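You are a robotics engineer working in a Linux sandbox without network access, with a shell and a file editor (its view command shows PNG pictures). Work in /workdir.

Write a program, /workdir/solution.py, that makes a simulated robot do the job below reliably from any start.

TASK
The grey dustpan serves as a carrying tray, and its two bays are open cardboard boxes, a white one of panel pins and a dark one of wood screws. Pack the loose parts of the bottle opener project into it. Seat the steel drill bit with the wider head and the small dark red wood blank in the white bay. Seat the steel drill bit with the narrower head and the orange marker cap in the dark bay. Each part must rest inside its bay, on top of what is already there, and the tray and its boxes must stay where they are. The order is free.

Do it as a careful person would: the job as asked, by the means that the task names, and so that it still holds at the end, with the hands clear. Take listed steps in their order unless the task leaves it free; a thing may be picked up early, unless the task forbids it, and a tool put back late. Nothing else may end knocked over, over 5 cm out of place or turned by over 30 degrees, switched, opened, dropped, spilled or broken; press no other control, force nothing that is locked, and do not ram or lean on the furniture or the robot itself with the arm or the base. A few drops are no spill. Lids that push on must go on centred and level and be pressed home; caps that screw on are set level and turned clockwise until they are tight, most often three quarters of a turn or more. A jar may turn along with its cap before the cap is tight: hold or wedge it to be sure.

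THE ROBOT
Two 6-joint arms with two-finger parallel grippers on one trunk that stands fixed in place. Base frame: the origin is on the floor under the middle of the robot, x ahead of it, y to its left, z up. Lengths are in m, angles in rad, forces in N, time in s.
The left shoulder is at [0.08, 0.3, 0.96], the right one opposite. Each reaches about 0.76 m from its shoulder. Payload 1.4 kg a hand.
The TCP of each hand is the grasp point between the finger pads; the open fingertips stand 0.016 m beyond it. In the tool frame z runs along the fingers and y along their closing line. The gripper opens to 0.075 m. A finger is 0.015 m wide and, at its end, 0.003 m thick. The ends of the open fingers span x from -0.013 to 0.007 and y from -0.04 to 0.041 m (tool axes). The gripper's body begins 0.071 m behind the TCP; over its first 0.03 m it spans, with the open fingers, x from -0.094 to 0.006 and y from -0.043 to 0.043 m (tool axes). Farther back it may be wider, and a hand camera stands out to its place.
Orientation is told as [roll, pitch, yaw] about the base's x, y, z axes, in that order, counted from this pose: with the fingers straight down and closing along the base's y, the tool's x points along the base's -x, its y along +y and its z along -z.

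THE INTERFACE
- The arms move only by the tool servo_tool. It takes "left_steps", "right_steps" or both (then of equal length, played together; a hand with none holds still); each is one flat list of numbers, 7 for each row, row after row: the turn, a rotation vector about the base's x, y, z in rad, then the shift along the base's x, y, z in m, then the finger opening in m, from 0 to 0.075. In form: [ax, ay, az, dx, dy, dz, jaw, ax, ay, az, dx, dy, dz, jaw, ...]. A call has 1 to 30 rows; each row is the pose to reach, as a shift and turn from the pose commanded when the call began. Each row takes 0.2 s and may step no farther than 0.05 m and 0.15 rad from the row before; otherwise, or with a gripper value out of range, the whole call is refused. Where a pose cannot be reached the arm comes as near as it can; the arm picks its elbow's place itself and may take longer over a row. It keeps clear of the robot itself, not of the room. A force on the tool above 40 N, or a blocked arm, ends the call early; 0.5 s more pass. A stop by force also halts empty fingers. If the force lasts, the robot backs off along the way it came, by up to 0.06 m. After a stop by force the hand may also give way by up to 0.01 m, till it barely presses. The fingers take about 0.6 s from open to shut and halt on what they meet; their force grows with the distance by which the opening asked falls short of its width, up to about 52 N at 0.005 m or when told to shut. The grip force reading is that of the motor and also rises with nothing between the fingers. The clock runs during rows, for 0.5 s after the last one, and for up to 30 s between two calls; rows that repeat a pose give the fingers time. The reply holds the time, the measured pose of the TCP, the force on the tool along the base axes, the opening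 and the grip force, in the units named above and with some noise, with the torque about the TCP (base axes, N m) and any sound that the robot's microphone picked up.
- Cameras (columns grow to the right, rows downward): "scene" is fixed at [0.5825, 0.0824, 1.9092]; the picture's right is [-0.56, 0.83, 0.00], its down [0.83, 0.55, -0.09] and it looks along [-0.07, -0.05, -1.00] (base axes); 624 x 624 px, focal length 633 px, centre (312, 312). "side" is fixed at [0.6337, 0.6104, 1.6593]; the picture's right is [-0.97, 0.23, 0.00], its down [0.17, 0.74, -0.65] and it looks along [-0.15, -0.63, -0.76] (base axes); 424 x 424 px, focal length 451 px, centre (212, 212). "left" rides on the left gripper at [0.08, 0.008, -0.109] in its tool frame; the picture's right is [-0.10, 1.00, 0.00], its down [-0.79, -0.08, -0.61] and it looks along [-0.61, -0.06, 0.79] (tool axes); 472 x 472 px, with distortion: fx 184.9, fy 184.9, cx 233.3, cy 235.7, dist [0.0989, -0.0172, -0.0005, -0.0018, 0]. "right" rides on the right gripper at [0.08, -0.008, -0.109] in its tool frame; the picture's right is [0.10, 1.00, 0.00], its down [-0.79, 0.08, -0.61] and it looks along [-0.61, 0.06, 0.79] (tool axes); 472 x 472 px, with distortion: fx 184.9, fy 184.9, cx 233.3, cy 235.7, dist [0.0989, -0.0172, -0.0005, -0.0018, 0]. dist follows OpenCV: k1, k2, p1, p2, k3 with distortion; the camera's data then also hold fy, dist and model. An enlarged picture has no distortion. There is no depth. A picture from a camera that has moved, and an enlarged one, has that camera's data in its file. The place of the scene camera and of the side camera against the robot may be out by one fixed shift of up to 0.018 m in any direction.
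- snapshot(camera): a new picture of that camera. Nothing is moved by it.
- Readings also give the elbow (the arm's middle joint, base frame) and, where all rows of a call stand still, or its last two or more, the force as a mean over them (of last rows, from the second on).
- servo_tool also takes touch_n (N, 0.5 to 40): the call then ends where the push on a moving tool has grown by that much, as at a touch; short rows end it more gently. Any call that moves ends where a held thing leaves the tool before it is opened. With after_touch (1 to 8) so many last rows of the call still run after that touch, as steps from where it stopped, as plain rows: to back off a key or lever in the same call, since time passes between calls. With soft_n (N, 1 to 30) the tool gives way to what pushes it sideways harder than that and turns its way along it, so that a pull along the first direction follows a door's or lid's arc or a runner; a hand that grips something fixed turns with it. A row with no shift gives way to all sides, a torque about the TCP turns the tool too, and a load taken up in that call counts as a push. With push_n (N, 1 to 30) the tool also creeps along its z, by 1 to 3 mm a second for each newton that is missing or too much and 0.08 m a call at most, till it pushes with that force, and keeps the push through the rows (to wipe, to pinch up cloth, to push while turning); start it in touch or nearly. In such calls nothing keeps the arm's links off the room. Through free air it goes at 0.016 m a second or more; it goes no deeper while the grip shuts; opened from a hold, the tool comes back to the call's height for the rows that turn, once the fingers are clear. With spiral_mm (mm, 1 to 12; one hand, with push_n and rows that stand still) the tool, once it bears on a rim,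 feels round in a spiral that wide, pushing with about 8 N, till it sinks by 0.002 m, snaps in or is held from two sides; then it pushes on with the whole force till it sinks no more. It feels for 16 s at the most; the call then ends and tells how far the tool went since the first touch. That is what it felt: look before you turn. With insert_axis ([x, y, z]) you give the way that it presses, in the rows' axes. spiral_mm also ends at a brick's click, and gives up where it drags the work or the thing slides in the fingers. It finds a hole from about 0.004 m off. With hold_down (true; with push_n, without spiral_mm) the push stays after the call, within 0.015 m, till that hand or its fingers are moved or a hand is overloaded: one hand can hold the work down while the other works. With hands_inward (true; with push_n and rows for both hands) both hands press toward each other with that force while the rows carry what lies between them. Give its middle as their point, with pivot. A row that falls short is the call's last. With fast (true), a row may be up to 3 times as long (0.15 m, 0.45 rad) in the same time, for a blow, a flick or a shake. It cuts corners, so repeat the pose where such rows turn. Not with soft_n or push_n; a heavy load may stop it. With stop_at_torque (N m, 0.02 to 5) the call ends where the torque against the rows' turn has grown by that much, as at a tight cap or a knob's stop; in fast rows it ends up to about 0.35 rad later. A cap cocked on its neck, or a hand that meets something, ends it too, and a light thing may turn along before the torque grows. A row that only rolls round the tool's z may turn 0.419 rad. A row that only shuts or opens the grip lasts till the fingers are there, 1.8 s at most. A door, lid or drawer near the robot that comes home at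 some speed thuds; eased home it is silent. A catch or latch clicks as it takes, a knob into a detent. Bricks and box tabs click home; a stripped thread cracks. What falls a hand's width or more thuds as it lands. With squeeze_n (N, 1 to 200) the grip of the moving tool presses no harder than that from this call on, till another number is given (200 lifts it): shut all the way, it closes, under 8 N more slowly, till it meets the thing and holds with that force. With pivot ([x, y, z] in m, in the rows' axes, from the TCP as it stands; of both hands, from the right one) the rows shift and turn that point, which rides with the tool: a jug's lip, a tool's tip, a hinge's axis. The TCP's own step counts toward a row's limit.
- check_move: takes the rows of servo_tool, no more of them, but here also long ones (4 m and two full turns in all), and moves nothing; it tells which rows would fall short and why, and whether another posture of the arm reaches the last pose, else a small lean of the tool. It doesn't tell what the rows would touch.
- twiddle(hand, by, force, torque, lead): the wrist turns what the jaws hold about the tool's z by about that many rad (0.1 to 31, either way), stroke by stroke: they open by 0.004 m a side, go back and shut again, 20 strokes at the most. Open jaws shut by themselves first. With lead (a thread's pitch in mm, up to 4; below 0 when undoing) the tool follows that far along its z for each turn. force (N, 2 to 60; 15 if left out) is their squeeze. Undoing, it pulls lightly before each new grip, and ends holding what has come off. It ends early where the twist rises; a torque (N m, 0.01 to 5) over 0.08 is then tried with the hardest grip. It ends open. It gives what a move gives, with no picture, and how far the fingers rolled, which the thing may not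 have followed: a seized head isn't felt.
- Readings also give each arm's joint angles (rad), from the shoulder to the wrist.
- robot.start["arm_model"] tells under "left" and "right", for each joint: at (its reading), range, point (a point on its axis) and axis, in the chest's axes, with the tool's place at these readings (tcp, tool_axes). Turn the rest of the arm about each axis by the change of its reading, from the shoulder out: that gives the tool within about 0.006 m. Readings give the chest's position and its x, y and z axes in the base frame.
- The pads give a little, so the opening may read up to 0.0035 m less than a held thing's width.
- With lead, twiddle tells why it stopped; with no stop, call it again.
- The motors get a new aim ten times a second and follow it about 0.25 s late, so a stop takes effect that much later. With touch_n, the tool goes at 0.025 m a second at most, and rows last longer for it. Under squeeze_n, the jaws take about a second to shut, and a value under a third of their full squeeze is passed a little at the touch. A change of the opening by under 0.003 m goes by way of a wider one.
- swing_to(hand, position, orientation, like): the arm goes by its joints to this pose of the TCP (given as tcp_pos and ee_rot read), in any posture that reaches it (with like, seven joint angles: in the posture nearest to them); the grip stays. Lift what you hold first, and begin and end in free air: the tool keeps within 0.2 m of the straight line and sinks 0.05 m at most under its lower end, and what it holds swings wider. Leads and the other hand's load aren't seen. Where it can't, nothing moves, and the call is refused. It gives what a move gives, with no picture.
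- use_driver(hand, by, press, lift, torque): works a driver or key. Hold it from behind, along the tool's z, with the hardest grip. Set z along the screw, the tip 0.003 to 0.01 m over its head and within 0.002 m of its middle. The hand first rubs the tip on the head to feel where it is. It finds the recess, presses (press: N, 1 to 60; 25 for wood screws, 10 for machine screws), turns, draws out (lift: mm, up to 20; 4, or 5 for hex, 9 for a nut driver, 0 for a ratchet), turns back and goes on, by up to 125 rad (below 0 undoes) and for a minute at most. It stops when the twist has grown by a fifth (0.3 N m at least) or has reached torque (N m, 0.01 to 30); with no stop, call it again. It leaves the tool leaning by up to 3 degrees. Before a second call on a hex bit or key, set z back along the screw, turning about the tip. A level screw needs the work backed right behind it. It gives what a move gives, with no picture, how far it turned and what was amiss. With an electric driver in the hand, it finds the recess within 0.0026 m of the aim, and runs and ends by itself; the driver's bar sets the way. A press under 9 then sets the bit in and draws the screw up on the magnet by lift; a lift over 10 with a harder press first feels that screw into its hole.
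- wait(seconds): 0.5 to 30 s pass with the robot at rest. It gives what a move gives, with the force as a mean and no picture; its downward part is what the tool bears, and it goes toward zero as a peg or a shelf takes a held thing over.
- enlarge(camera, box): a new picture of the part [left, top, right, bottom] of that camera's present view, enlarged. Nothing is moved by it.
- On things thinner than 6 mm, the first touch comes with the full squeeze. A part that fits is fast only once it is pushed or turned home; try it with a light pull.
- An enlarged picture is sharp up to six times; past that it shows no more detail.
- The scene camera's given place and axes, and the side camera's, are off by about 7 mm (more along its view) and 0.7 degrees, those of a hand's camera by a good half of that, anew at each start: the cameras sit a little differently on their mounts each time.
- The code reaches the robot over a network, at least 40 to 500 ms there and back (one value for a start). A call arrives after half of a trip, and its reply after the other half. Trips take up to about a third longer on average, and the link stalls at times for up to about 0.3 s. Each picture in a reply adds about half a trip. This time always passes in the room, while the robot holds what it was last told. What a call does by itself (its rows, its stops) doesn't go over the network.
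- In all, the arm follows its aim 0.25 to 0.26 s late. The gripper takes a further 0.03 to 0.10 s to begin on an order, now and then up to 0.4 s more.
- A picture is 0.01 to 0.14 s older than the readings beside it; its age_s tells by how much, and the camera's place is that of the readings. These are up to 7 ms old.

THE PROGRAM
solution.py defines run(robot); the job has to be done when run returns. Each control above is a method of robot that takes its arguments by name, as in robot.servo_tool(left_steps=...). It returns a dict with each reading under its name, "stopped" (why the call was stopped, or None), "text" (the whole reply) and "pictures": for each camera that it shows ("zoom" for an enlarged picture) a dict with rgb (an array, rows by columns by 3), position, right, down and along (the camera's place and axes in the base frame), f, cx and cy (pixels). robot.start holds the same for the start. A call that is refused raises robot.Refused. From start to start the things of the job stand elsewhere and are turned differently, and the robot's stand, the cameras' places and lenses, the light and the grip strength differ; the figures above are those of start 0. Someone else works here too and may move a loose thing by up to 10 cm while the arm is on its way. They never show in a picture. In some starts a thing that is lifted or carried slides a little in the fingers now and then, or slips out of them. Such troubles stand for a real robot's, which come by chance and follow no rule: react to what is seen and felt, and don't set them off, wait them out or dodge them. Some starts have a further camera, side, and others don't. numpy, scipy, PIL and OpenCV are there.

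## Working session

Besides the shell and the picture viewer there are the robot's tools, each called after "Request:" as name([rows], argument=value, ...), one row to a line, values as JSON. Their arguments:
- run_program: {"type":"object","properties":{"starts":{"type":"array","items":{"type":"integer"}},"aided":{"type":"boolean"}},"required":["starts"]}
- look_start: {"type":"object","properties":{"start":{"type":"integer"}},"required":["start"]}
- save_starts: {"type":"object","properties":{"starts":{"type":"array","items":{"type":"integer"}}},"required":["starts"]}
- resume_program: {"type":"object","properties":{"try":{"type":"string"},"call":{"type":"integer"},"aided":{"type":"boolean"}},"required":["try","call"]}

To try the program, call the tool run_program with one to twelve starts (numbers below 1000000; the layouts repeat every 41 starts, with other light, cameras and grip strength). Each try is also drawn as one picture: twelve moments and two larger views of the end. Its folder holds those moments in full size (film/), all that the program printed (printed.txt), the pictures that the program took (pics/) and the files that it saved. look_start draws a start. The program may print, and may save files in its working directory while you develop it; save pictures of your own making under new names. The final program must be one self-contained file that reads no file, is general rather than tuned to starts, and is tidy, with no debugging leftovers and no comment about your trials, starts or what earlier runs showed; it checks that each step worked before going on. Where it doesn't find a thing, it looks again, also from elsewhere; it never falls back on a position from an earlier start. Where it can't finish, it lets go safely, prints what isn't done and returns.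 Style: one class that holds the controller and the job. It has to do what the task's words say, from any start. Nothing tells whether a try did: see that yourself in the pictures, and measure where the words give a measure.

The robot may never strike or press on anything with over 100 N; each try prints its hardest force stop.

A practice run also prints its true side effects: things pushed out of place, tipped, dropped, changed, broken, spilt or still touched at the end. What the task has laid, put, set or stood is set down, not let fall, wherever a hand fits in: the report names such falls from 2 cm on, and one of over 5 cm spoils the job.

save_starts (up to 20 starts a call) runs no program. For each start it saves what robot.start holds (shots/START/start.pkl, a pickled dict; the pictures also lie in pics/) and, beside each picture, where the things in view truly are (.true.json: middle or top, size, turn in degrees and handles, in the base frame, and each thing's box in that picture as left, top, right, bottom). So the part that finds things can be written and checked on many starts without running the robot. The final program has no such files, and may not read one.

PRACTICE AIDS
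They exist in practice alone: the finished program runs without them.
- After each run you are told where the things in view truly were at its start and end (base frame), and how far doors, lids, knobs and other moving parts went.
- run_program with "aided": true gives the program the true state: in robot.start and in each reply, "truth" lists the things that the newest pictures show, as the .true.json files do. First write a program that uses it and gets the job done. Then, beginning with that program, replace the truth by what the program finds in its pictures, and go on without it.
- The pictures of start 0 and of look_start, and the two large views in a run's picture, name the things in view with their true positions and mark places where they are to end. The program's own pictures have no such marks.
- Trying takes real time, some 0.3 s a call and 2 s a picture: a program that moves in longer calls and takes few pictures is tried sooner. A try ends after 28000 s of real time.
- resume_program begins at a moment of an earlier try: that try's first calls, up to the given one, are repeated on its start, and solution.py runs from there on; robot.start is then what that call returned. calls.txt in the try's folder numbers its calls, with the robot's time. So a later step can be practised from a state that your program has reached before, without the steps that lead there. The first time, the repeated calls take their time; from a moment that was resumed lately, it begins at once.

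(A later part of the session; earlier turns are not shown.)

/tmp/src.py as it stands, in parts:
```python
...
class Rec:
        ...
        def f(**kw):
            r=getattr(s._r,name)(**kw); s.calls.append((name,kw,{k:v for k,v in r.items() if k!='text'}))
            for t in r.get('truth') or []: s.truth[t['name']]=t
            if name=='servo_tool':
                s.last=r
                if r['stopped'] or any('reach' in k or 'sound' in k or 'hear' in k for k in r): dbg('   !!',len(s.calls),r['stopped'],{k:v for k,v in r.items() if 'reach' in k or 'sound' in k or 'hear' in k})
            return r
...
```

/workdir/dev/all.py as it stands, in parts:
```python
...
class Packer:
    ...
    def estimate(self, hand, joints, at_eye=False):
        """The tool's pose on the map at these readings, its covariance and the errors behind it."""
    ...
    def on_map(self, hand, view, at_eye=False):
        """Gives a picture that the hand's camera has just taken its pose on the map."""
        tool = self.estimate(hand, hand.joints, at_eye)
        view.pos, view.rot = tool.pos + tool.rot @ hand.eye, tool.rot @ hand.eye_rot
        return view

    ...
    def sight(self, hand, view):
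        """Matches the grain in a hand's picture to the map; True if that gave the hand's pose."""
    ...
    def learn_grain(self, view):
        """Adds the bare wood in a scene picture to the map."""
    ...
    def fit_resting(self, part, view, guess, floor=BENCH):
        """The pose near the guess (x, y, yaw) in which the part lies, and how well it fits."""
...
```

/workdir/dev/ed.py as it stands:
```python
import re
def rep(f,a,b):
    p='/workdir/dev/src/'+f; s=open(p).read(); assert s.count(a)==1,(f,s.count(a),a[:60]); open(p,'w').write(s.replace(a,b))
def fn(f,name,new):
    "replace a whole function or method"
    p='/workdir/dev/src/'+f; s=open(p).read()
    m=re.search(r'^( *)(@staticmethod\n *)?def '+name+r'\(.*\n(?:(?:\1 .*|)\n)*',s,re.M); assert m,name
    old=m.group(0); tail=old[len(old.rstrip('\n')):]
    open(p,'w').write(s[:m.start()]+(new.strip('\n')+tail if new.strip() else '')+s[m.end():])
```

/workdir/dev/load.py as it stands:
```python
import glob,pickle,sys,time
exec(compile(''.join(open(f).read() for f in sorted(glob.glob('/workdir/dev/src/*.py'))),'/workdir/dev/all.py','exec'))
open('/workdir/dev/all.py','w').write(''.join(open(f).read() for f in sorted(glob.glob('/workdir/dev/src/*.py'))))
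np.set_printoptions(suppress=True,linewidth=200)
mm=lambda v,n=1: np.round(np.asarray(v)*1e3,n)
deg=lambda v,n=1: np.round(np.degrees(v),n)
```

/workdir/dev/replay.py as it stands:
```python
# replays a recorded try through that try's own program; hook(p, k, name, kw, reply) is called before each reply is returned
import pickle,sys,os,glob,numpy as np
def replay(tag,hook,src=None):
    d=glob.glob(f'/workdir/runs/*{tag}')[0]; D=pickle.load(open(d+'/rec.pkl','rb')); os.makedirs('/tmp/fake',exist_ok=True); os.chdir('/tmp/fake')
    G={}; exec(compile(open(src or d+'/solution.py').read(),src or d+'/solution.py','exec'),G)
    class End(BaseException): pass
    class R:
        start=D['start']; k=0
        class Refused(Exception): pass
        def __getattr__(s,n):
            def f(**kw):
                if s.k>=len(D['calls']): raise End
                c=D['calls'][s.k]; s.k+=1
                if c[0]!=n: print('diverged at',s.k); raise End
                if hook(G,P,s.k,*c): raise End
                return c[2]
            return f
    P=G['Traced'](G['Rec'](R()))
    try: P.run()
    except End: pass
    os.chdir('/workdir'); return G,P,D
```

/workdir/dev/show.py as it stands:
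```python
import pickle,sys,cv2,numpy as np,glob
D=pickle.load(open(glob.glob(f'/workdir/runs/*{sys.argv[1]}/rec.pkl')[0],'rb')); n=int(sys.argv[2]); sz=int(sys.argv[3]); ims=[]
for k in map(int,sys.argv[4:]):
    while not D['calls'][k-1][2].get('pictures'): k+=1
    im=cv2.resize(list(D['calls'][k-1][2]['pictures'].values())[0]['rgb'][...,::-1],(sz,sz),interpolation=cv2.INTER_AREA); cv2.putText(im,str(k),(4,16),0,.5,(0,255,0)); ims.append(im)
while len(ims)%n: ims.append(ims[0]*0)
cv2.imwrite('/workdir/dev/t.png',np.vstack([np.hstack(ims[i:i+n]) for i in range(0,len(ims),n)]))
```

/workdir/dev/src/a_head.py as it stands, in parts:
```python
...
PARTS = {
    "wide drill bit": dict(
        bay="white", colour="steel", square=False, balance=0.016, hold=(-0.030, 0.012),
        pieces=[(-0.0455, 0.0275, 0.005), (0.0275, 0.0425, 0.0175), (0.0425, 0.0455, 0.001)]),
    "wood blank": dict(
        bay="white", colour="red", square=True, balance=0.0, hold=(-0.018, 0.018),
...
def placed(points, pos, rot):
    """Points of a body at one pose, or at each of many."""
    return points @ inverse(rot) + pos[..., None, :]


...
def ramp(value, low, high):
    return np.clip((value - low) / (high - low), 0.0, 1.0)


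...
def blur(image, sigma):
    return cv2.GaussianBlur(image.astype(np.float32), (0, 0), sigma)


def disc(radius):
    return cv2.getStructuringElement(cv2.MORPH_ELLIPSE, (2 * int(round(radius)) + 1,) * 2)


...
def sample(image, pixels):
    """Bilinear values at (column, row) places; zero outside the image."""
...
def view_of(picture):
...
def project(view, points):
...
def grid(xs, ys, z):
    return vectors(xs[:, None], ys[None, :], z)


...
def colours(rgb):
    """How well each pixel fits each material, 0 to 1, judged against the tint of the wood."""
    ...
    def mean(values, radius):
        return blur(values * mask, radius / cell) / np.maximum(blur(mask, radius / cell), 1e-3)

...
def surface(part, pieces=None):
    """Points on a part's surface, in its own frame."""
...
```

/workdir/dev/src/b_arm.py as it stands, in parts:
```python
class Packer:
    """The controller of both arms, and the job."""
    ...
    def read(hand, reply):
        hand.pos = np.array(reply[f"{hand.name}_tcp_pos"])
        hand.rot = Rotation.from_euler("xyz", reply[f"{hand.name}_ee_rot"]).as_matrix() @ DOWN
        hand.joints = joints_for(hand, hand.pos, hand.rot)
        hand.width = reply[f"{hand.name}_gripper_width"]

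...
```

```bash
cd /workdir && ls runs | tr '\n' ' '; ls runs/015_start10; cat runs/015_start10/dbg.txt | head -60; cat dev/t15.py; cat dev/t12.py; cat dev/fake.py
```

```text
002_start0 003_start4 004_start2 004_start3 004_start4 005_start2 005_start8 006_start1 006_start11 006_start13 006_start17 006_start6 006_start7 006_start8 006_start9 007_start1 007_start2 007_start4 008_start2 008_start4 009_start4 010_start2 011_start8 012_start8 013_start14 014_start0 014_start1 014_start3 014_start7 015_start10 015_start15 015_start19 015_start5 015_start6 015_start9 calls.txt
dbg.txt
film
film.png
pics
printed.txt
rec.pkl
solution.py
#12   fit wide 0.60
#13   fit wood 0.67
#14   fit narr 0.67
#15   fit mark 0.80
#17   jaw 10.0 9.1 moved [0.3 -0.6 -0.2]
#19   jaw 75.0 75.0 moved [0.2 -0.4 -2.7]
#20   eye True [2.0 -0.6 -4.4]
#21   sight l True 0.94 [-18.4 -2.4 -7.9] [2.8 4.5 -1.9]
#23   sight l True 0.90 [0.1 -0.1 0.1] [0.2 0.4 -0.1]
#25   sight l True 0.94 [0.8 0.9 -0.6] [-0.1 0.3 0.0]
#28   jaw 10.0 10.3 moved [1.4 0.0 0.3]
#30   jaw 75.0 75.0 moved [0.2 -1.4 0.2]
#31   eye True [-2.8 0.8 1.5]
#32   sight r True 0.82 [-11.2 3.0 4.6] [-0.6 -1.1 0.5]
#34   sight r True 0.89 [-1.5 1.1 0.4] [-0.3 -0.1 -0.3]
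#36   sight r True 0.92 [-0.9 0.7 -0.2] [-0.3 -0.4 -0.2]
#37 PLAN wide [-32 158 912]t99 l 0 1 5 tilt [15] [1 2 -13] [-10 23 1]
#38   jaw 75.0 75.0 moved [-0.9 0.1 -0.5]
#40   sight l True 0.92 [0.5 0.6 -0.6] [0.2 0.3 -0.0]
#40   fit wide 0.57 [-1.1 0.7 0.0] [-0.4]
#42   steer 1 [0.7 -0.2 0.0] lead [4] 
#43   sight l True 0.92 [1.0 0.0 0.6] [-0.1 -0.1 0.0]
#43   fit wide 0.59 [-0.5 0.6 0.0] [-0.1]
#44   jaw 26.0 25.9 moved [0.3 0.2 -0.3]
#49   steer 5 [-0.3 -0.0 0.3] lead [6] 
#50   jaw 0.0 8.6 moved [0.8 -0.1 -0.2]
#53   picked [-32 157 937]t96
#55   sight l True 0.92 [-1.9 1.0 -2.6] [0.2 -0.1 0.1]
#61   steer 4 [-0.7 0.1 3.0] lead [-7] [0 -15 991]t66
#62   sight l True 0.96 [2.6 7.5 -0.4] [-0.0 0.2 -0.5]
#71   steer 8 [-0.0 0.8 -1.7] lead [7] [-5 -8 943]t63
#73   jaw 16.0 15.6 moved [0.5 0.3 -0.4]
#76 placed [-5 -8 943]t63
#79 PLAN wood [120 182 910]t0 l 0 1 3 tilt [44] [-10 -5 -15] [177 5 14]
#80   jaw 75.0 74.9 moved [-0.5 1.2 0.0]
#82   sight l True 0.94 [1.9 2.9 -1.0] [0.3 0.4 0.1]
#82   fit wood 0.81 [-1.6 -0.1 0.0] [-0.2]
#87   steer 4 [-0.7 0.3 1.5] lead [7] 
#88   sight l True 0.92 [0.7 1.4 -0.4] [0.1 -0.2 0.1]
#88   fit wood 0.62 [0.5 0.8 0.0] [0.8]
#89   jaw 37.6 37.9 moved [0.0 -0.1 -1.2]
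#94   steer 5 [-0.6 0.1 -0.3] lead [10] 
#95   jaw 0.0 21.6 moved [2.1 -0.4 0.9]
#98   picked [119 181 933]t2
#100   sight l True 0.91 [0.7 0.2 0.4] [0.0 -0.1 -0.0]
#105   steer 3 [-0.0 0.8 -2.0] lead [3] [10 -14 979]t12
#106   sight l True 0.95 [0.5 -0.7 -0.3] [0.3 -0.0 0.0]
#113   steer 6 [-0.8 -0.2 2.5] lead [4] [10 -14 935]t8
#115   jaw 27.6 27.5 moved [0.1 0.2 0.1]
#118 placed [10 -13 917]t0
#121 PLAN narr [13 -118 908]t94 r 0 1 5 tilt [36] [6 -10 -18] [174 -31 31]
#122   jaw 75.0 75.0 moved [-1.0 -0.1 -0.7]
#124   sight r True 0.89 [-3.7 1.6 -2.1] [0.6 -0.3 0.4]
#124   fit narr 0.64 [-2.1 -1.7 0.0] [0.7]
#126   steer 1 [-0.7 -0.0 -3.6] lead [6] 
#127   sight r True 0.89 [-0.6 1.2 -0.2] [0.1 -0.1 0.3]
#127   fit narr 0.64 [0.4 -0.2 0.0] [-0.4]
#128   jaw 26.0 26.0 moved [0.3 -0.2 -0.2]
#133   steer 5 [0.8 -0.1 -1.2] lead [9] 
#134   jaw 0.0 8.3 moved [0.0 -0.6 0.0]
import sys,copy,cv2; sys.path.insert(0,'/workdir/dev')
from replay import *
K=int(sys.argv[2]); st={}
def hook(G,p,k,n,kw,r):
    if k==K: st['r']=r; st['h']=p.hands[kw['camera']=='right']; return True
G,p,D=replay(sys.argv[1],hook); globals().update({k:v for k,v in G.items() if k[0]!='_' and k!='K'}); h=st['h']
view=p.on_map(h,view_of(st['r']['pictures'][h.name]),True); prior=p.estimate(h,h.joints,True); p.sight(h,view); fit=p.lastfit
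ims=[view.rgb.astype('u1')[...,::-1]]
for pose in (prior,fit):
    view.pos,view.rot=pose.pos+pose.rot@h.eye,pose.rot@h.eye_rot; seen=p.grain_seen(view); n=len(seen.image)
    g=grid(seen.corner[0]+np.arange(n)*seen.cell,seen.corner[1]+np.arange(n)*seen.cell,BENCH); m=sample(p.grain_map[...,0],map_pixels(g,GRAIN_CELL))
    im=np.clip(128+60*np.dstack([m,seen.image,m]),0,255).astype('u1'); cv2.circle(im,(n//2,n//2),4,(0,0,255),-1); ims.append(im[121:593,121:593])
    for i in range(150,560,70):
        row=''
        for j in range(150,560,70):
            t=seen.image[i:i+50,j:j+50]; a=m[i-15:i+65,j-15:j+65]
            if (t!=0).mean()>.8 and (a!=0).mean()>.7: s=cv2.matchTemplate(a,t,cv2.TM_CCOEFF_NORMED); u=np.array(np.unravel_index(s.argmax(),s.shape))-15; row+='%5.1f%5.1f %.2f|'%(*(u*.7),s.max())
            else: row+=' '*15+'|'
        print(row)
    print()
cv2.imwrite('/workdir/dev/t.png',np.hstack(ims))
import sys,copy; sys.path.insert(0,'/workdir/dev')
from replay import *
for tag in sys.argv[1:]:
    st={}
    def hook(G,p,k,n,kw,r):
        mm,F=G['mm'],G['F']
        if n=='snapshot' and kw['camera'] in('left','right'):
            h=p.hands[kw['camera']=='right']
            if h.load and st.get('p') is not h.load:
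                st['p']=h.load
                T=dict(p.robot.truth); T.update({t['name']:t for t in r.get('truth') or []})
                rel=np.array(T[G['NAMES'][h.load.name[:4]]]['centre'])-np.array(T[G['BOX'][h.load.bay]]['centre'])*[1,1,0]+p.bays[h.load.bay].pos*[1,1,0]
                err=lambda e: F(mm(e.pos+e.rot@h.load.grip[0]-rel))
                e0=p.estimate(h,h.joints); keep=list(p.sightings),p.map_error,[x.bias for x in p.hands]
                ok=p.sight(h,p.on_map(h,G['view_of'](r['pictures'][h.name]),True)); f=p.lastfit
                print(tag[9:],h.load.name[:4],'before',err(e0),*(['fit',err(f),'%.2f'%f.score,'sd',F(mm(np.sqrt(np.diag(f.doubt))[:3])),'after',err(p.estimate(h,h.joints))] if ok else ['-']))
                p.sightings,p.map_error=keep[:2]
                for x,b in zip(p.hands,keep[2]): x.bias=b
    replay(tag,hook)
# crude offline stand-in for the robot, to catch plain coding errors
import pickle,sys,os,numpy as np,cv2
from scipy.spatial.transform import Rotation as Ro
os.makedirs('/tmp/fake',exist_ok=True); D=pickle.load(open(f'/workdir/runs/006_start{sys.argv[1] if len(sys.argv)>1 else 1}/log.pkl','rb')); os.chdir('/tmp/fake')
G={}; exec(compile(open('/workdir/solution.py').read(),'/workdir/solution.py','exec'),G)
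L=D['log']; S=L[0]['pic']; K=3; sv=G['view_of'](S); n=S['rgb'].shape[0]
def rays(p,n):
    u,v=np.meshgrid(np.arange(n)+.5,np.arange(n)+.5); return np.array(p['along'])+((u-p['cx'])/p['f'])[...,None]*p['right']+((v-p['cy'])/p['f'])[...,None]*p['down']
BIG=dict(S,f=S['f']*K,cx=S['cx']*K,cy=S['cy']*K); P=(sv.pos+rays(BIG,n*K)).astype('f'); im=cv2.resize(sv.rgb,None,fx=K,fy=K)
for e in L[1:6]:
    v=G['view_of'](e['pic']); uv=G['project'](v,P); m=(uv.min(-1)>1)&(uv.max(-1)<n-2); im[m]=G['sample'](v.rgb,uv[m])
BIG['rgb']=im; BV=G['view_of'](BIG); del P
class Fake:
    class Refused(Exception): pass
    def __init__(s):
        s.start=D['start']; s.r={k:v for k,v in s.start.items() if k!='pictures'}; s.m={}
        for h in('left','right'): p,R=s.pose(h); v=G['view_of'](s.start['pictures'][h]); s.m[h]=((v.pos-p)@R,R.T@v.rot)
    def pose(s,h): return np.array(s.r[h+'_tcp_pos']),Ro.from_euler('xyz',s.r[h+'_ee_rot']).as_matrix()@G['DOWN']
    def servo_tool(s,**kw):
        for h in('left','right'):
            if h+'_steps' in kw:
                a=np.reshape(kw[h+'_steps'],(-1,7)); d=np.diff(np.vstack([np.zeros(7),a]),axis=0); Q=Ro.from_rotvec(np.vstack([np.zeros(3),a[:,:3]]))
                assert len(a)<=30 and np.linalg.norm(d[:,3:6],axis=1).max()<.05 and (Q[1:]*Q[:-1].inv()).magnitude().max()<.15
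                p,R=s.pose(h); s.r[h+'_tcp_pos']=list(p+a[-1,3:6]); s.r[h+'_ee_rot']=list(Ro.from_matrix(Q[-1].as_matrix()@R@G['DOWN']).as_euler('xyz')); s.r[h+'_gripper_width']=a[-1,6] or G.get('FAKE_W',[.01])[0]
        return dict(s.r)
    def pic(s,c,box=None):
        p=dict(s.start['pictures'][c]); n=p['rgb'].shape[0]; p.pop('dist',None); p.pop('fy',None)
        if c in s.m: a,R=s.pose(c); p['position']=a+R@s.m[c][0]; p['right'],p['down'],p['along']=(R@s.m[c][1]).T
        if box: k=n/(box[2]-box[0]); p.update(f=p['f']*k,cx=(p['cx']-box[0])*k,cy=(p['cy']-box[1])*k)
        e=np.array(p['position']); p['rgb']=G['sample'](BV.rgb,G['project'](BV,e+G['to_level'](e,rays(p,n)))).astype('u1'); return p
    def snapshot(s,camera): return dict(pictures={camera:s.pic(camera)},stopped=None)
    def enlarge(s,camera,box): return dict(pictures={'zoom':s.pic(camera,box)},stopped=None)
G['run'](Fake()); print(open('dbg.txt').read()[-int(os.environ.get('N',600)):] if os.path.exists('dbg.txt') else '')
```

View /workdir/start0/pics/000_scene.png

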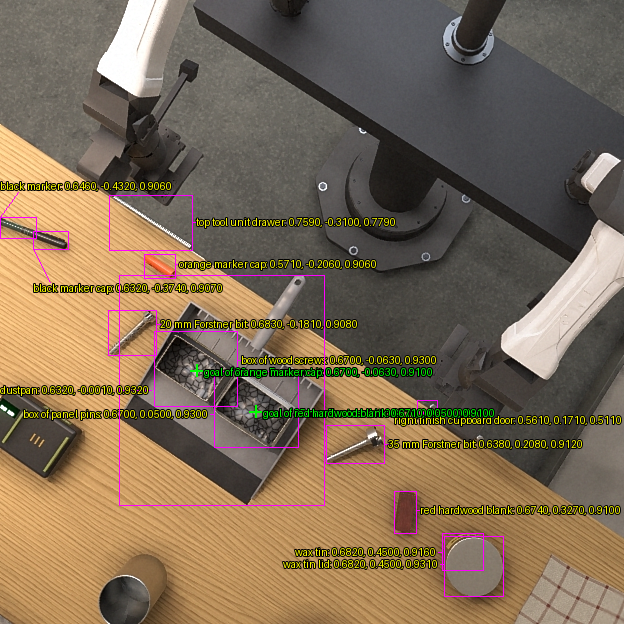

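```bash
cd /workdir && python dev/show.py 015_start10 4 380 51 53 56 62 63 72 76 78 96 106 107 114
```

```text
(no output)
```

View /workdir/dev/t.png

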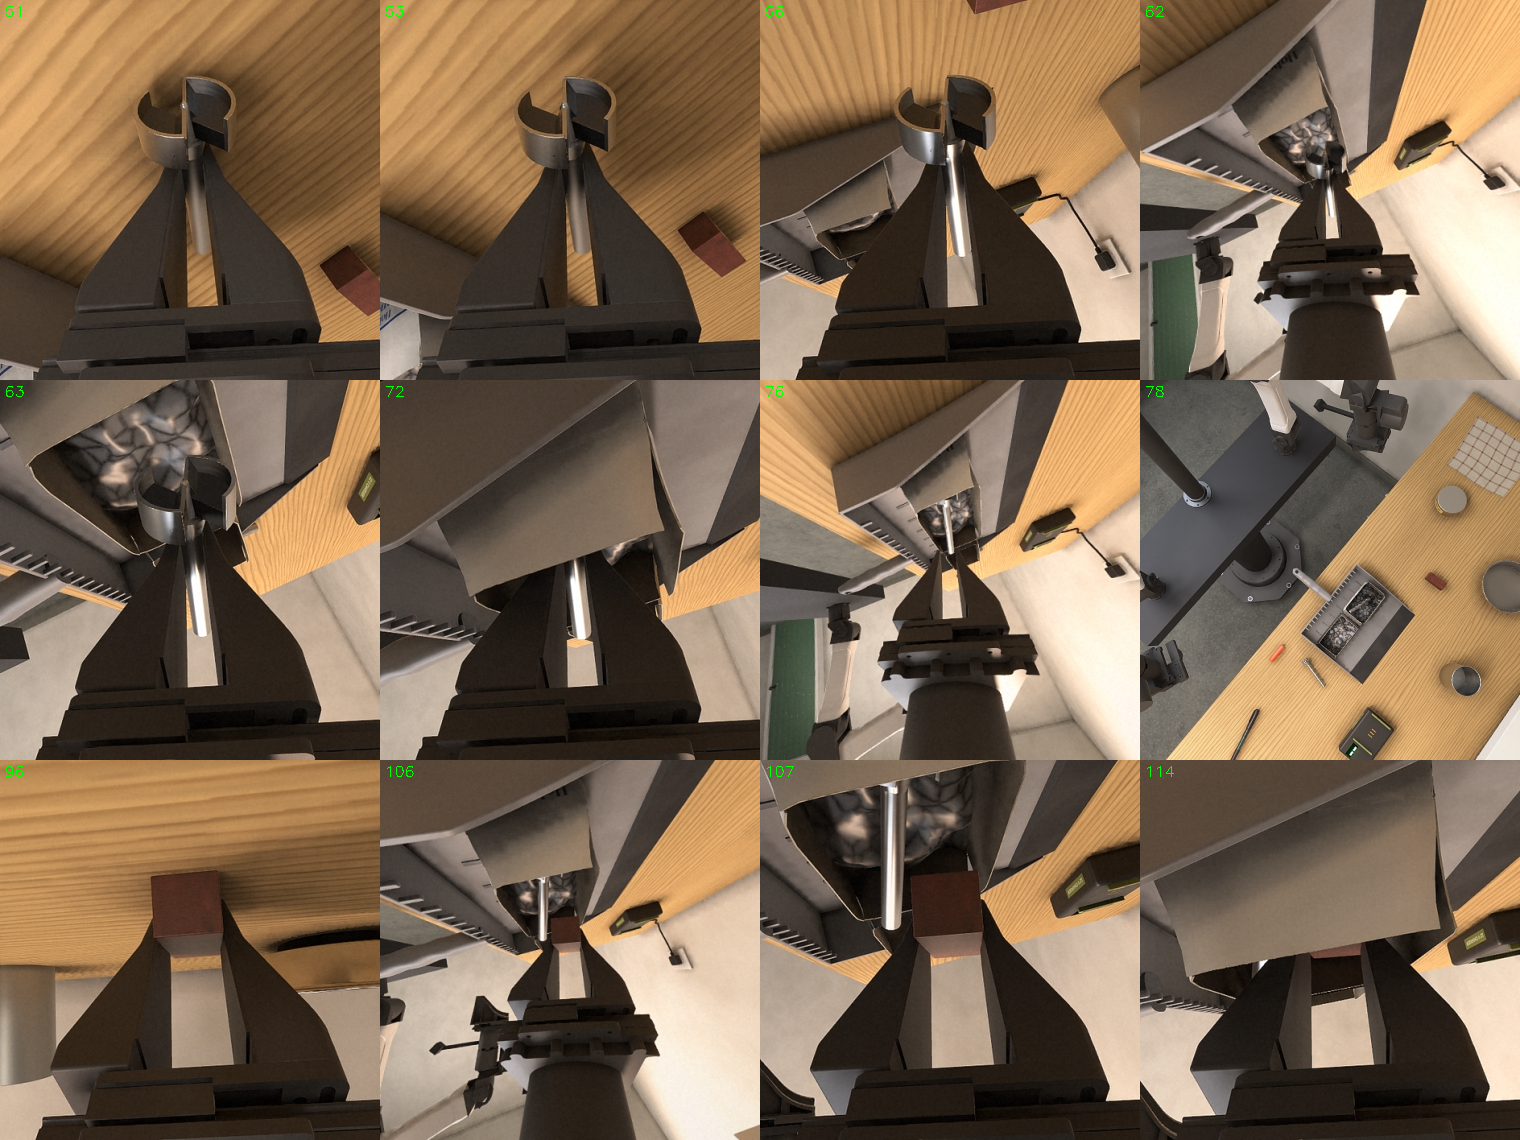

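```bash
cd /workdir && cat > dev/collect2.py <<'EOF'
# gathers every fit_resting call (view, guess, result, truth relative to the bay) of recorded tries
import sys,pickle,copy; sys.path.insert(0,'/workdir/dev')
from replay import *
from types import SimpleNamespace as N
for tag in sys.argv[1:]:
    out=[]; st={}
    def hook(G,p,k,n,kw,r):
        if not st:
            st['on']=1; old=p.fit_resting
            def fr(part,view,guess,*a):
                res=old(part,view,guess,*a); v=copy.copy(view); v.rgb=v.rgb.astype('u1'); v.hidden=v.hidden.astype('u1')
                T=p.robot.truth; t=T.get(G['NAMES'][part.name[:4]]); b=T.get(G['BOX'][part.bay])
                out.append(copy.deepcopy(N(tag=tag,k=len(p.robot.calls),cam=p.robot.calls[-1][1].get('camera'),part=part,view=v,guess=guess,res=res,true=t,box=b,bay=p.bays[part.bay]))); return res
            p.fit_resting=fr
    replay(tag,hook); pickle.dump(out,open(f'/workdir/dev/rest_{tag}.pkl','wb')); print(tag,len(out))
EOF
(python dev/collect2.py 014_start0 014_start1 014_start3 014_start7 015_start5 & python dev/collect2.py 015_start6 015_start9 015_start10 015_start15 015_start19; wait) 2>&1 | tail -12
```

```text
014_start0 12
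014_start1 12
014_start3 12
014_start7 12
015_start5 12
015_start6 12
015_start9 17
015_start10 12
015_start15 18
015_start19 16
```

```bash
cd /workdir && cat > dev/t16.py <<'EOF'
from load import *
S=[s for f in sorted(glob.glob('rest_*.pkl')) for s in pickle.load(open(f,'rb')) if s.part.name[:4]==sys.argv[1]]
ims=[]
for s in S:
    v=s.view; v.rgb=v.rgb.astype('f')
    pos,rot=(s.part.pos,s.part.rot) if s.part.pos is not None and s.cam!='scene' else (s.res.pos,s.res.rot)
    uv=project(v,placed(surface(s.part),pos,rot)); c=(uv.min(0)+uv.max(0))/2; h=(uv.max(0)-uv.min(0)).max()*.8
    g=c+grid(*[np.linspace(-h,h,100)]*2,0)[...,1::-1]
    col=colours(v.rgb); im=sample(v.rgb,g)[...,::-1]; m=sample(col[s.part.colour],g)[...,None]*np.ones(3)*255; m[...,2]=np.maximum(m[...,2],90*sample(v.hidden,g))
    im=np.hstack([im,m]).astype('u1'); cv2.putText(im,'%s %d %.2f'%(s.tag[9:],s.k,s.res.score),(2,10),0,.35,(0,255,0)); ims.append(im)
n=7
while len(ims)%n: ims.append(ims[0]*0)
cv2.imwrite('t.png',np.vstack([np.hstack(ims[i:i+n]) for i in range(0,len(ims),n)]))
EOF
cd dev && python t16.py wood
```

```text
(no output)
```

View /workdir/dev/t.png

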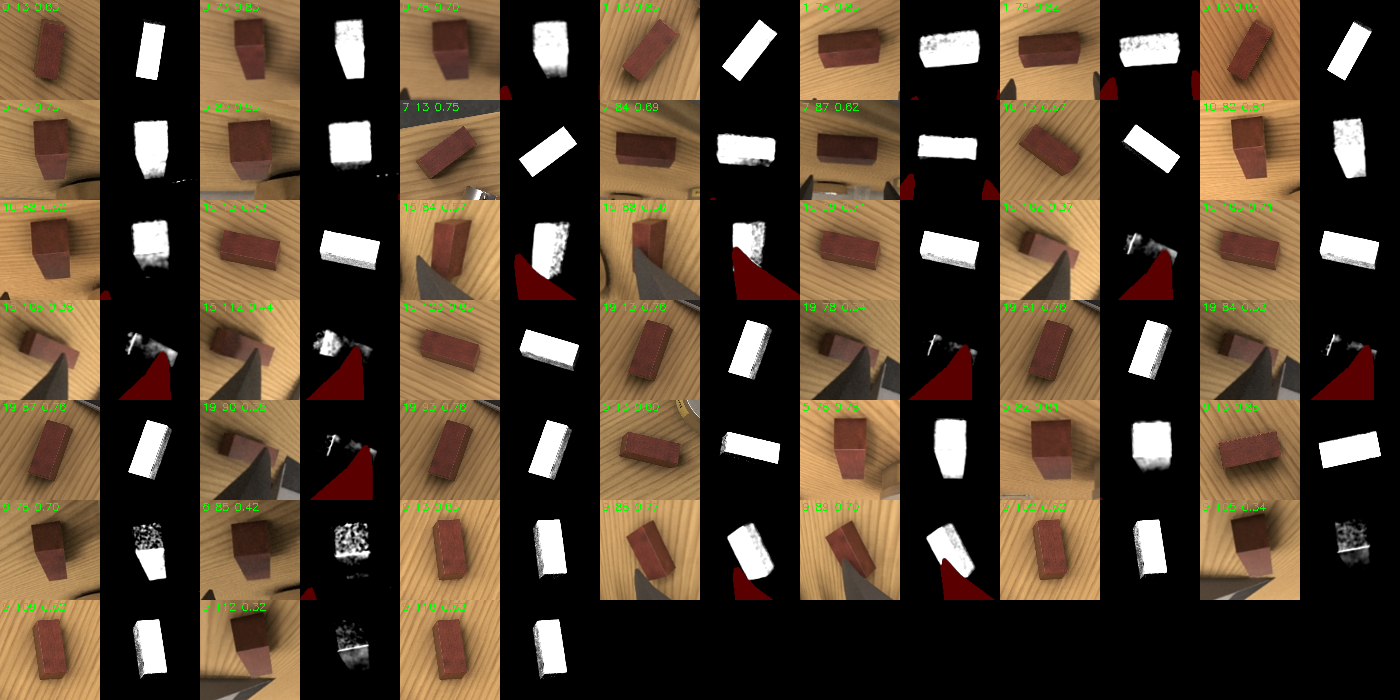

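```bash
cd /workdir/dev && python - <<'EOF'
from ed import *
fn('a_head.py','colours','''
def colours(rgb):
    """How well each pixel fits each material, 0 to 1, judged against the tint of the wood."""
    level = np.log(blur(rgb, 1.0) + 4)
    red, yellow = level[..., 0] - level[..., 1], level[..., 1] - level[..., 2]
    wooden = (yellow > 0.25) & (red > 0.08) & (red < 0.5)
    known = wooden.mean() > 0.03
    red = red - (np.median(red[wooden]) if known else 0.25)
    yellow = yellow - (np.median(yellow[wooden]) if known else 0.42)
    plain = ramp(red, 0.22, 0.12)
    maroon = ramp(red - 0.6 * yellow, 0.14, 0.24) * ramp(yellow, 0.02, -0.08)
    return {"wood": plain * ramp(red, -0.16, -0.10) * ramp(yellow, -0.20, -0.10),
            "steel": plain * (1 - maroon) * ramp(yellow, -0.04, -0.18),
            "red": maroon,
            "orange": ramp(red, 0.20, 0.40) * ramp(yellow, -0.10, 0.02)}
''')
EOF
python t16.py wood
```

```text
(no output)
```

View /workdir/dev/t.png

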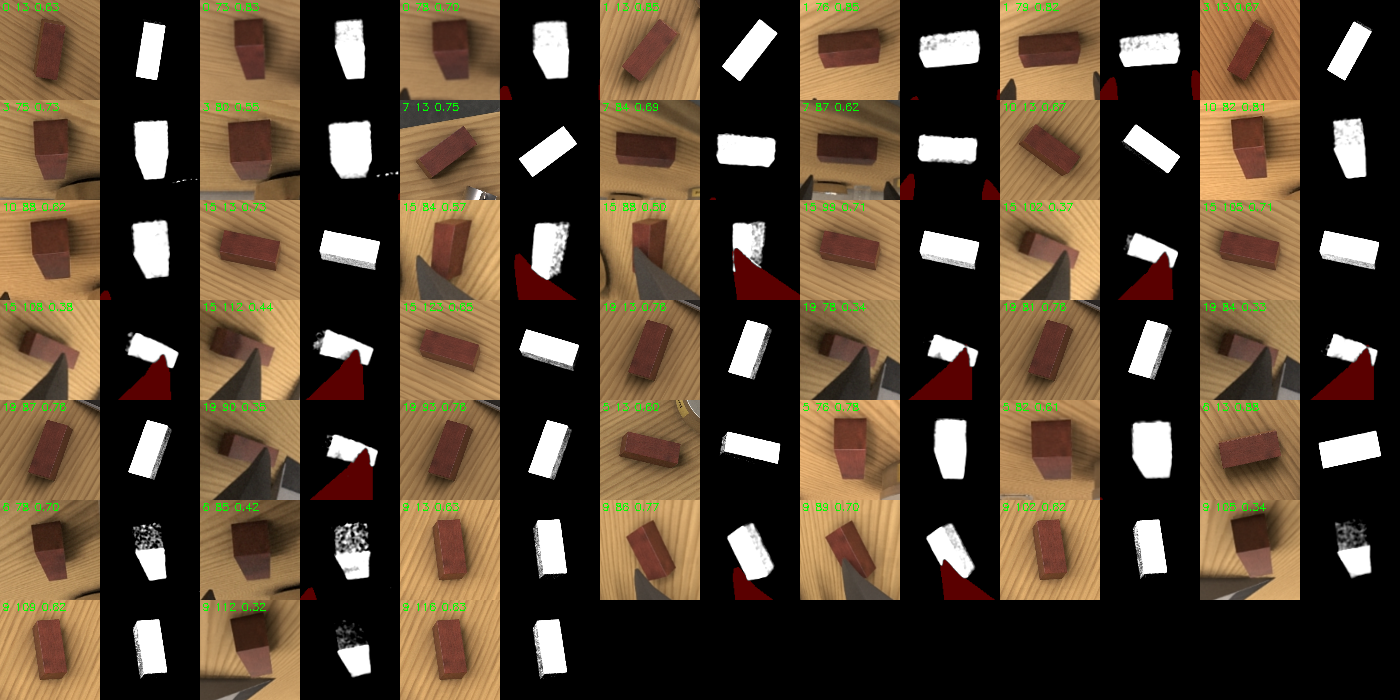

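```bash
cd /workdir/dev && cat > t17.py <<'EOF'
from load import *
S=[s for f in sorted(glob.glob('rest_*.pkl')) for s in pickle.load(open(f,'rb'))]
P={}
for s in S:
    v=s.view; rgb=v.rgb.astype('f')
    pos,rot=(s.part.pos,s.part.rot) if s.part.pos is not None and s.cam!='scene' and s.res.score<.6 else (s.res.pos,s.res.rot)
    m=np.zeros(rgb.shape[:2],'u1')
    for pc in s.part.pieces[:2]: cv2.fillConvexPoly(m,cv2.convexHull(np.round(project(v,placed(surface(s.part,[pc]),pos,rot))).astype('i4')),1)
    k=np.sqrt(m.sum())
    level=np.log(blur(rgb,1.)+4); red,yel=level[...,0]-level[...,1],level[...,1]-level[...,2]; w=(yel>.25)&(red>.08)&(red<.5)
    F=np.dstack([red,yel,level[...,0]]); F=F-np.median(F[w],0)
    a=(cv2.erode(m,disc(k*.09))>0)&(v.hidden==0); b=(cv2.dilate(m,disc(k*.25))>cv2.dilate(m,disc(k*.09)))&(v.hidden==0)
    rng=np.random.default_rng(0)
    if a.any(): P.setdefault(s.part.colour,[]).append(rng.choice(F[a],400))
    P.setdefault('wood',[]).append(rng.choice(F[b],200))
im=np.zeros((500,1500,3),'f')
for name,c in dict(wood=(0,1,0),steel=(1,.5,.5),red=(0,0,1),orange=(0,.7,1)).items():
    q=np.vstack(P[name])
    for o,(u,w) in enumerate([(q[:,0],q[:,1]),(q[:,0],q[:,2]/2+.3),(q[:,0]-.6*q[:,1],q[:,2]/2+.3)]):
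        np.add.at(im,(np.clip(250-w*300,0,499).astype(int),o*500+np.clip(120+u*300,0,499).astype(int)),np.array(c)*70)
for o in range(3):
    for t in np.arange(-.4,1.21,.2): im[:,o*500+int(120+t*300)]+=30+50*(abs(t)<.01)
    for t in np.arange(-.8,.81,.2): im[int(np.clip(250-(t+.3*(o>0)-.2*(o>0)*0)*300,0,499)),o*500:o*500+500]+=30+50*(abs(t)<.01)
cv2.imwrite('t.png',im)
EOF
python t17.py
```

```text
[ WARN:0@4.762] global loadsave.cpp:1063 imwrite_ Unsupported depth image for selected encoder is fallbacked to CV_8U.
```

View /workdir/dev/t.png

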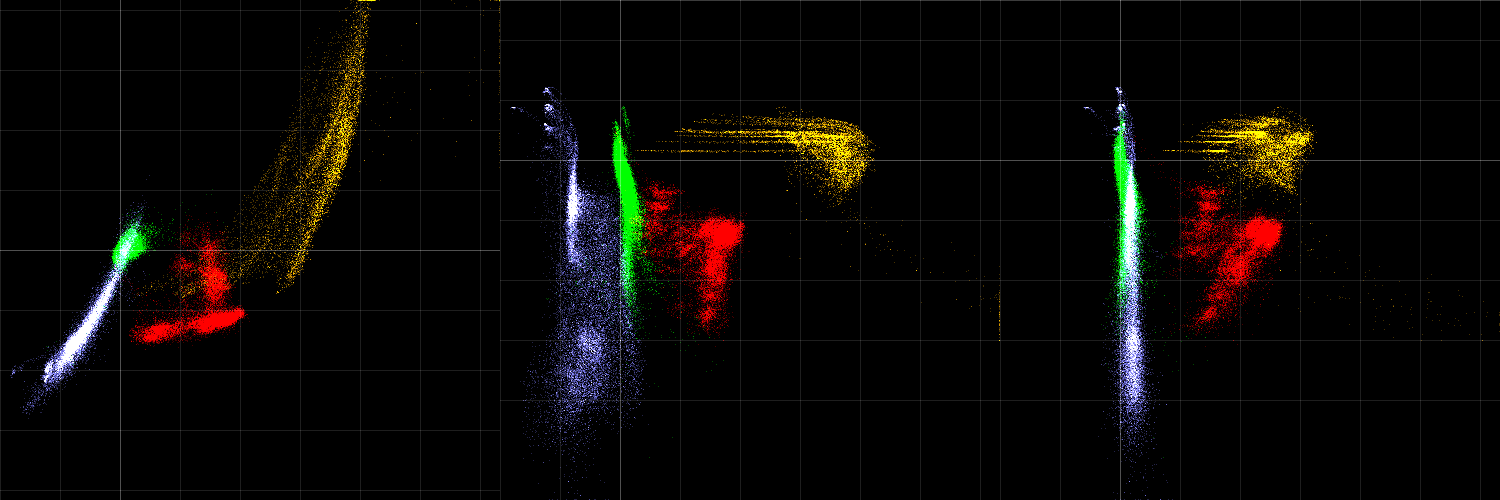

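```bash
cd /workdir/dev && python - <<'EOF'
from ed import *
fn('a_head.py','colours','''
def colours(rgb):
    """How well each pixel fits each material, 0 to 1, judged against the tint of the wood."""
    tints = np.log(blur(rgb, 1.0) + 4) @ np.float32([[1, 0, 1], [-1, 1, 0], [0, -1, 0]])
    wooden = (tints[..., 1] > 0.25) & (tints[..., 0] > 0.08) & (tints[..., 0] < 0.5)
    usual = np.median(tints[wooden], axis=0) if wooden.mean() > 0.03 else [0.25, 0.42, 5.1]
    red, yellow, light = np.moveaxis(tints - usual, -1, 0)
    reddish = ramp(red - 0.6 * yellow, 0.11, 0.21)
    vivid = ramp(red + np.maximum(light / 2, -0.2), 0.22, 0.32)
    return {"wood": ramp(red, 0.22, 0.12) * ramp(red, -0.16, -0.10) * ramp(yellow, -0.20, -0.10),
            "steel": (1 - reddish) * ramp(yellow, -0.04, -0.18),
            "red": reddish * (1 - vivid),
            "orange": reddish * vivid}
''')
EOF
cat > t18.py <<'EOF'
from load import *
S=[s for f in sorted(glob.glob('rest_*.pkl')) for s in pickle.load(open(f,'rb')) if s.part.name[:4] in sys.argv[1:]]
P=Packer.__new__(Packer); last=None
for s in S:
    s.view.rgb=s.view.rgb.astype('f'); s.part.pieces=PARTS[s.part.name]['pieces']
    r=P.fit_resting(s.part,s.view,s.guess)
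    rel=np.array(s.true['centre'])-s.box['centre']+s.bay.pos
    if (s.tag,s.part.name)!=last: print('\n'+s.tag[9:],s.part.name[:4],end=' '); last=s.tag,s.part.name
    print('%s %.2f(%.1f %.1f)'%(s.cam[0],r.score,*mm(r.pos-rel)[:2]),end=' ')
EOF
python t18.py wood;python t18.py mark
```

```text
0 wood s 0.70(-3.0 1.5) l 0.90(-3.4 0.5) l 0.90(-3.0 1.5) 
1 wood s 0.85(-1.2 1.3) l 0.91(-2.0 0.5) l 0.92(-2.2 0.5) 
3 wood s 0.78(-2.5 -0.6) l 0.88(-3.8 -0.9) l 0.85(-3.3 -0.6) 
7 wood s 0.74(-2.1 2.8) r 0.88(1.3 0.8) r 0.77(3.5 0.8) 
10 wood s 0.88(-2.8 0.1) l 0.91(-6.1 0.0) l 0.89(-6.2 0.7) 
15 wood s 0.85(-5.6 -0.1) l 0.73(-5.3 0.0) l 0.58(-5.1 0.9) s 0.82(-4.4 -0.3) l 0.74(-4.1 -0.2) s 0.82(-4.4 -0.2) l 0.79(-4.1 -0.3) l 0.80(-4.2 0.4) s 0.80(-3.6 -0.6) 
19 wood s 0.87(-2.3 -1.7) l 0.72(-1.6 -1.2) s 0.87(-1.4 -1.7) l 0.68(-1.5 -1.3) s 0.87(-1.3 -1.7) l 0.73(-1.5 -1.2) s 0.87(-1.3 -1.7) 
5 wood s 0.86(-0.5 -3.0) l 0.89(-0.6 -5.1) l 0.85(-0.5 -3.7) 
6 wood s 0.88(2.5 4.8) l 0.91(4.2 4.3) l 0.91(3.2 5.5) 
9 wood s 0.84(-0.6 -5.1) l 0.86(-2.2 -4.9) l 0.75(-2.4 -3.8) s 0.82(-1.5 -5.2) l 0.85(-1.2 -0.1) s 0.83(-1.3 -5.1) l 0.85(-1.5 0.8) s 0.82(-1.4 -5.1) 
0 mark s 0.89(-1.6 -0.7) r 0.88(-2.1 -1.1) r 0.87(-2.4 -0.8) 
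1 mark s 0.84(-2.4 0.8) r 0.88(-1.8 -0.2) r 0.87(-1.6 -0.3) 
3 mark s 0.90(0.4 0.6) r 0.86(-0.2 0.7) r 0.87(0.2 0.3) 
7 mark s 0.88(-2.6 -0.1) r 0.87(-2.7 0.1) r 0.86(-3.1 0.1) 
10 mark s 0.87(-0.3 -1.7) r 0.86(-0.4 -0.4) r 0.87(-0.5 -0.4) 
15 mark s 0.87(0.6 -0.5) r 0.87(-0.4 0.3) r 0.87(-0.4 0.4) 
19 mark s 0.89(-3.5 1.5) r 0.86(-4.3 2.7) r 0.87(-4.2 3.3) 
5 mark s 0.86(-0.5 0.6) r 0.85(-1.4 2.5) r 0.84(-1.2 1.8) 
6 mark s 0.79(-3.9 1.4) r 0.86(-5.9 2.1) r 0.87(-5.9 2.0) 
9 mark s 0.81(-1.5 2.6) r 0.86(-2.3 3.4) r 0.81(-2.2 3.4) 
```

```bash
cd /workdir && cat > dev/collect3.py <<'EOF'
# gathers every sighting of recorded tries, with its picture and the map
import sys,pickle,copy; sys.path.insert(0,'/workdir/dev')
from replay import *
from types import SimpleNamespace as N
for tag in sys.argv[1:]:
    out=[]; st={}
    def hook(G,p,k,n,kw,r):
        if not st:
            st['on']=1; old=p.sight
            def sg(h,view):
                v=copy.copy(view); v.rgb=v.rgb.astype('u1'); v.hidden=v.hidden.astype('u1'); hh=copy.deepcopy(h)
                ok=old(h,view); T=p.robot.truth; rel=None
                if h.load: rel=np.array(T[G['NAMES'][h.load.name[:4]]]['centre'])-np.array(T[G['BOX'][h.load.bay]]['centre'])*[1,1,0]+p.bays[h.load.bay].pos*[1,1,0]
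                out.append(N(k=len(p.robot.calls),hand=hh,view=v,ok=ok,fit=p.lastfit,rel=rel)); return ok
            p.sight=sg
    G,p,D=replay(tag,hook)
    pickle.dump(N(looks=out,start=D['start'],tray=p.tray,bays=p.bays,clutter=p.clutter,scene=[c[2]['pictures']['zoom'] for c in D['calls'][4:11]]),open(f'/workdir/dev/sight_{tag}.pkl','wb')); print(tag,len(out))
EOF
(python dev/collect3.py 014_start0 014_start1 014_start3 014_start7 015_start5 & python dev/collect3.py 015_start6 015_start9 015_start10 015_start15 015_start19; wait) 2>&1 | tail -12
cat > dev/t19.py <<'EOF'
# reruns the sightings of recorded tries with the present code; leave-one-out residuals
from load import *
F=lambda v:'['+' '.join('%.1f'%x for x in np.ravel(v))+']'
ALL=[];HELD=[]
for f in sorted(glob.glob('sight_*.pkl')):
    if sys.argv[1:] and not any(f.endswith(a+'.pkl') for a in sys.argv[1:]): continue
    D=pickle.load(open(f,'rb')); P=Packer(Record(start=D.start)); P.tray,P.bays,P.clutter=D.tray,D.bays,D.clutter
    for pic in D.scene: P.learn_grain(view_of(pic))
    info=[]
    for L in D.looks:
        h=P.hands[L.hand.name=='right']; h.joints,h.eye,h.width=L.hand.joints,L.hand.eye,L.hand.width
        v=L.view; v.rgb=v.rgb.astype('f'); e0=P.estimate(h,h.joints); ok=P.sight(h,P.on_map(h,v,True)); v.rgb=None
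        if ok: info.append(L)
        if L.rel is not None:
            e=P.estimate(h,h.joints); HELD.append([*(e0.pos+e0.rot@L.hand.load.grip[0]-L.rel),*(e.pos+e.rot@L.hand.load.grip[0]-L.rel),ok])
    S=P.sightings; out=''
    for i,s in enumerate(S):
        P.sightings=S[:i]+S[i+1:]; e=P.estimate(s.hand,s.joints,True); r=s.pos+s.error[:3]-e.pos; sd=np.sqrt(np.diag(s.noise))[:3]; ALL.append([*r,*sd,*np.sqrt(np.diag(e.doubt))[:3]])
        if np.abs(r).max()>.0035: out+=' | %d %s sd %s'%(info[i].k,F(mm(r)),F(mm(sd)))
    print(f[10:-4],len(S),'of',len(D.looks),out)
A=np.array(ALL); print('rms',mm(np.sqrt((A**2).mean(0))))
for lo,hi in((0,.7),(.7,1),(1,1.5),(1.5,9)):
    m=(A[:,4]>lo/1e3)&(A[:,4]<=hi/1e3); print(lo,hi,m.sum(),mm(np.sqrt((A[m]**2).mean(0))))
H=np.array(HELD); print('held',len(H),H[:,6].sum(),'mean',mm(H[:,:6].mean(0)),'sd',mm(H[:,:6].std(0)),'max',mm(np.abs(H[:,:6]).max(0)))
EOF
cd dev; time python t19.py
```

```text
014_start0 14
014_start1 14
014_start3 14
014_start7 14
015_start5 22
015_start6 22
015_start9 22
015_start10 22
015_start15 23
015_start19 21
start0 14 of 14 
start1 14 of 14 
start3 14 of 14 
start7 14 of 14 
start10 22 of 22  | 62 [0.2 7.6 0.2] sd [0.5 1.3 0.7]
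start15 23 of 23  | 67 [0.7 5.3 -1.6] sd [0.6 1.0 0.9] | 183 [3.2 8.8 -4.4] sd [1.2 1.3 1.0]
start19 21 of 21 
start5 22 of 22  | 98 [0.6 6.9 3.5] sd [0.6 1.0 0.8]
start6 22 of 22 
start9 22 of 22  | 65 [-3.7 2.0 -0.2] sd [0.6 1.0 0.9]
rms [0.7 1.6 0.8 0.6 0.8 0.7 0.8 0.9 0.8]
0 0.7 29 [0.4 1.1 0.6 0.5 0.7 0.6 0.6 0.7 0.6]
0.7 1 151 [0.6 1.3 0.7 0.6 0.8 0.7 0.9 0.9 0.8]
1 1.5 6 [2.4 5.7 2.4 0.9 1.1 0.9 0.8 0.9 0.8]
1.5 9 2 [0.5 0.9 0.4 1.3 1.8 1.5 0.8 0.9 0.8]
held 42 42.0 mean [-1.1 -1.4  0.4 -1.2  0.1 -0.2] sd [2.4 3.1 2.3 2.  2.9 2.2] max [6.  8.3 6.8 5.6 5.9 6.8]
real	1m50.558s
user	1m54.991s
sys	0m2.155s
```

```bash
cd /workdir/dev && python - <<'EOF'
s=open('t19.py').read()
s=s.replace("    S=P.sightings; out=''","            if __import__('os').environ.get('V'): print('   ',L.k,L.hand.load.name[:4],F(mm(HELD[-1][:3])),F(mm(HELD[-1][3:6])),ok and F(mm(P.sightings[-1].pos+P.sightings[-1].error[:3]-P.estimate(h,h.joints,True).pos)))\n    S=P.sightings; out=''")
open('t19.py','w').write(s)
EOF
(V=1 python t19.py start10 start15 > /tmp/a & V=1 python t19.py start5 start9 >/tmp/b; wait; grep -v -E '^(rms|0|1|held)' /tmp/a /tmp/b -h)
```

```text
    55 wide [-1.6 2.8 2.0] [-3.3 4.0 -0.2] [-0.3 0.0 -0.3]
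    62 wide [-4.0 0.4 1.4] [-1.7 5.9 0.7] [0.4 3.4 0.7]
    100 wood [-5.0 4.0 -0.5] [-4.5 4.0 -0.2] [0.2 0.1 0.1]
    106 wood [-2.6 3.1 0.6] [-2.4 3.0 0.6] [0.3 -0.7 -0.3]
    139 narr [-0.9 -8.3 1.7] [-0.5 -4.9 1.5] [-0.0 1.6 -0.1]
    144 narr [1.8 -6.5 3.0] [-0.2 -4.4 1.8] [-0.5 1.2 -0.7]
    180 mark [-0.1 -5.6 -0.3] [0.7 -2.8 -0.8] [0.1 0.7 -0.1]
    188 mark [0.9 -4.9 1.1] [-0.1 -3.5 0.0] [-0.2 0.9 -0.5]
start10 22 of 22  | 62 [0.2 7.6 0.2] sd [0.5 1.3 0.7]
    63 wide [-2.7 -3.5 0.7] [-3.9 -2.8 -0.8] [-0.2 0.1 -0.3]
    67 wide [-4.0 -1.3 0.8] [-3.7 1.6 0.0] [-0.4 1.7 0.3]
    140 narr [-0.9 -5.0 2.1] [-1.0 -2.4 1.4] [-0.0 1.3 -0.4]
    146 narr [0.2 -3.3 2.0] [-1.1 -2.5 1.5] [-0.3 0.8 -0.6]
    178 mark [-0.5 -1.7 -0.3] [-0.8 0.1 -0.7] [-0.1 1.6 -0.3]
    183 mark [-1.7 -0.5 -0.2] [-0.5 4.2 -2.6] [2.6 4.4 -2.1]
start15 23 of 23  | 67 [0.7 5.3 -1.6] sd [0.6 1.0 0.9] | 183 [3.2 8.8 -4.4] sd [1.2 1.3 1.0]
    55 wide [3.1 -2.5 -2.1] [2.6 -2.5 -3.4] [-0.1 -0.0 -0.3]
    61 wide [0.7 -2.4 -1.5] [0.4 1.2 -2.5] [-0.4 1.6 0.2]
    93 wood [-0.8 -2.5 -0.1] [-0.9 -2.1 -0.4] [-0.0 0.1 -0.0]
    98 wood [-1.9 0.5 -1.4] [-1.2 3.4 0.1] [0.2 4.0 2.2]
    129 narr [-2.8 -6.5 1.5] [-2.5 -4.0 1.2] [0.1 1.0 -0.2]
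    137 narr [1.3 -3.8 1.9] [-0.1 -2.4 1.3] [-0.4 0.9 -0.4]
    174 mark [-3.3 3.9 2.9] [-2.6 4.5 3.0] [0.2 0.2 0.1]
    180 mark [-2.4 2.7 2.8] [-3.0 3.1 2.6] [-0.2 0.2 -0.0]
start5 22 of 22  | 98 [0.6 6.9 3.5] sd [0.6 1.0 0.8]
    60 wide [3.4 -1.2 -2.3] [1.7 -2.0 -3.2] [-0.4 -0.4 -0.4]
    65 wide [3.2 1.3 -1.8] [0.1 2.9 -2.4] [-1.1 1.9 0.6]
    133 narr [-5.4 -4.1 1.2] [-5.3 -2.4 0.9] [-0.0 0.8 -0.1]
    139 narr [-2.6 -2.8 1.7] [-1.7 -3.8 1.1] [0.3 0.0 -0.3]
    170 mark [-3.4 0.0 -1.0] [-2.7 2.5 -1.0] [0.1 0.7 0.0]
    175 mark [-2.0 2.9 -1.4] [-1.1 2.2 -1.4] [0.5 -0.2 -0.1]
start9 22 of 22  | 65 [-3.7 2.0 -0.2] sd [0.6 1.0 0.9]/workdir/dev/t19.py:24: RuntimeWarning: Mean of empty slice.
  m=(A[:,4]>lo/1e3)&(A[:,4]<=hi/1e3); print(lo,hi,m.sum(),mm(np.sqrt((A[m]**2).mean(0))))
numpy/_core/_methods.py:136: RuntimeWarning: invalid value encountered in divide
  ret = um.true_divide(
```

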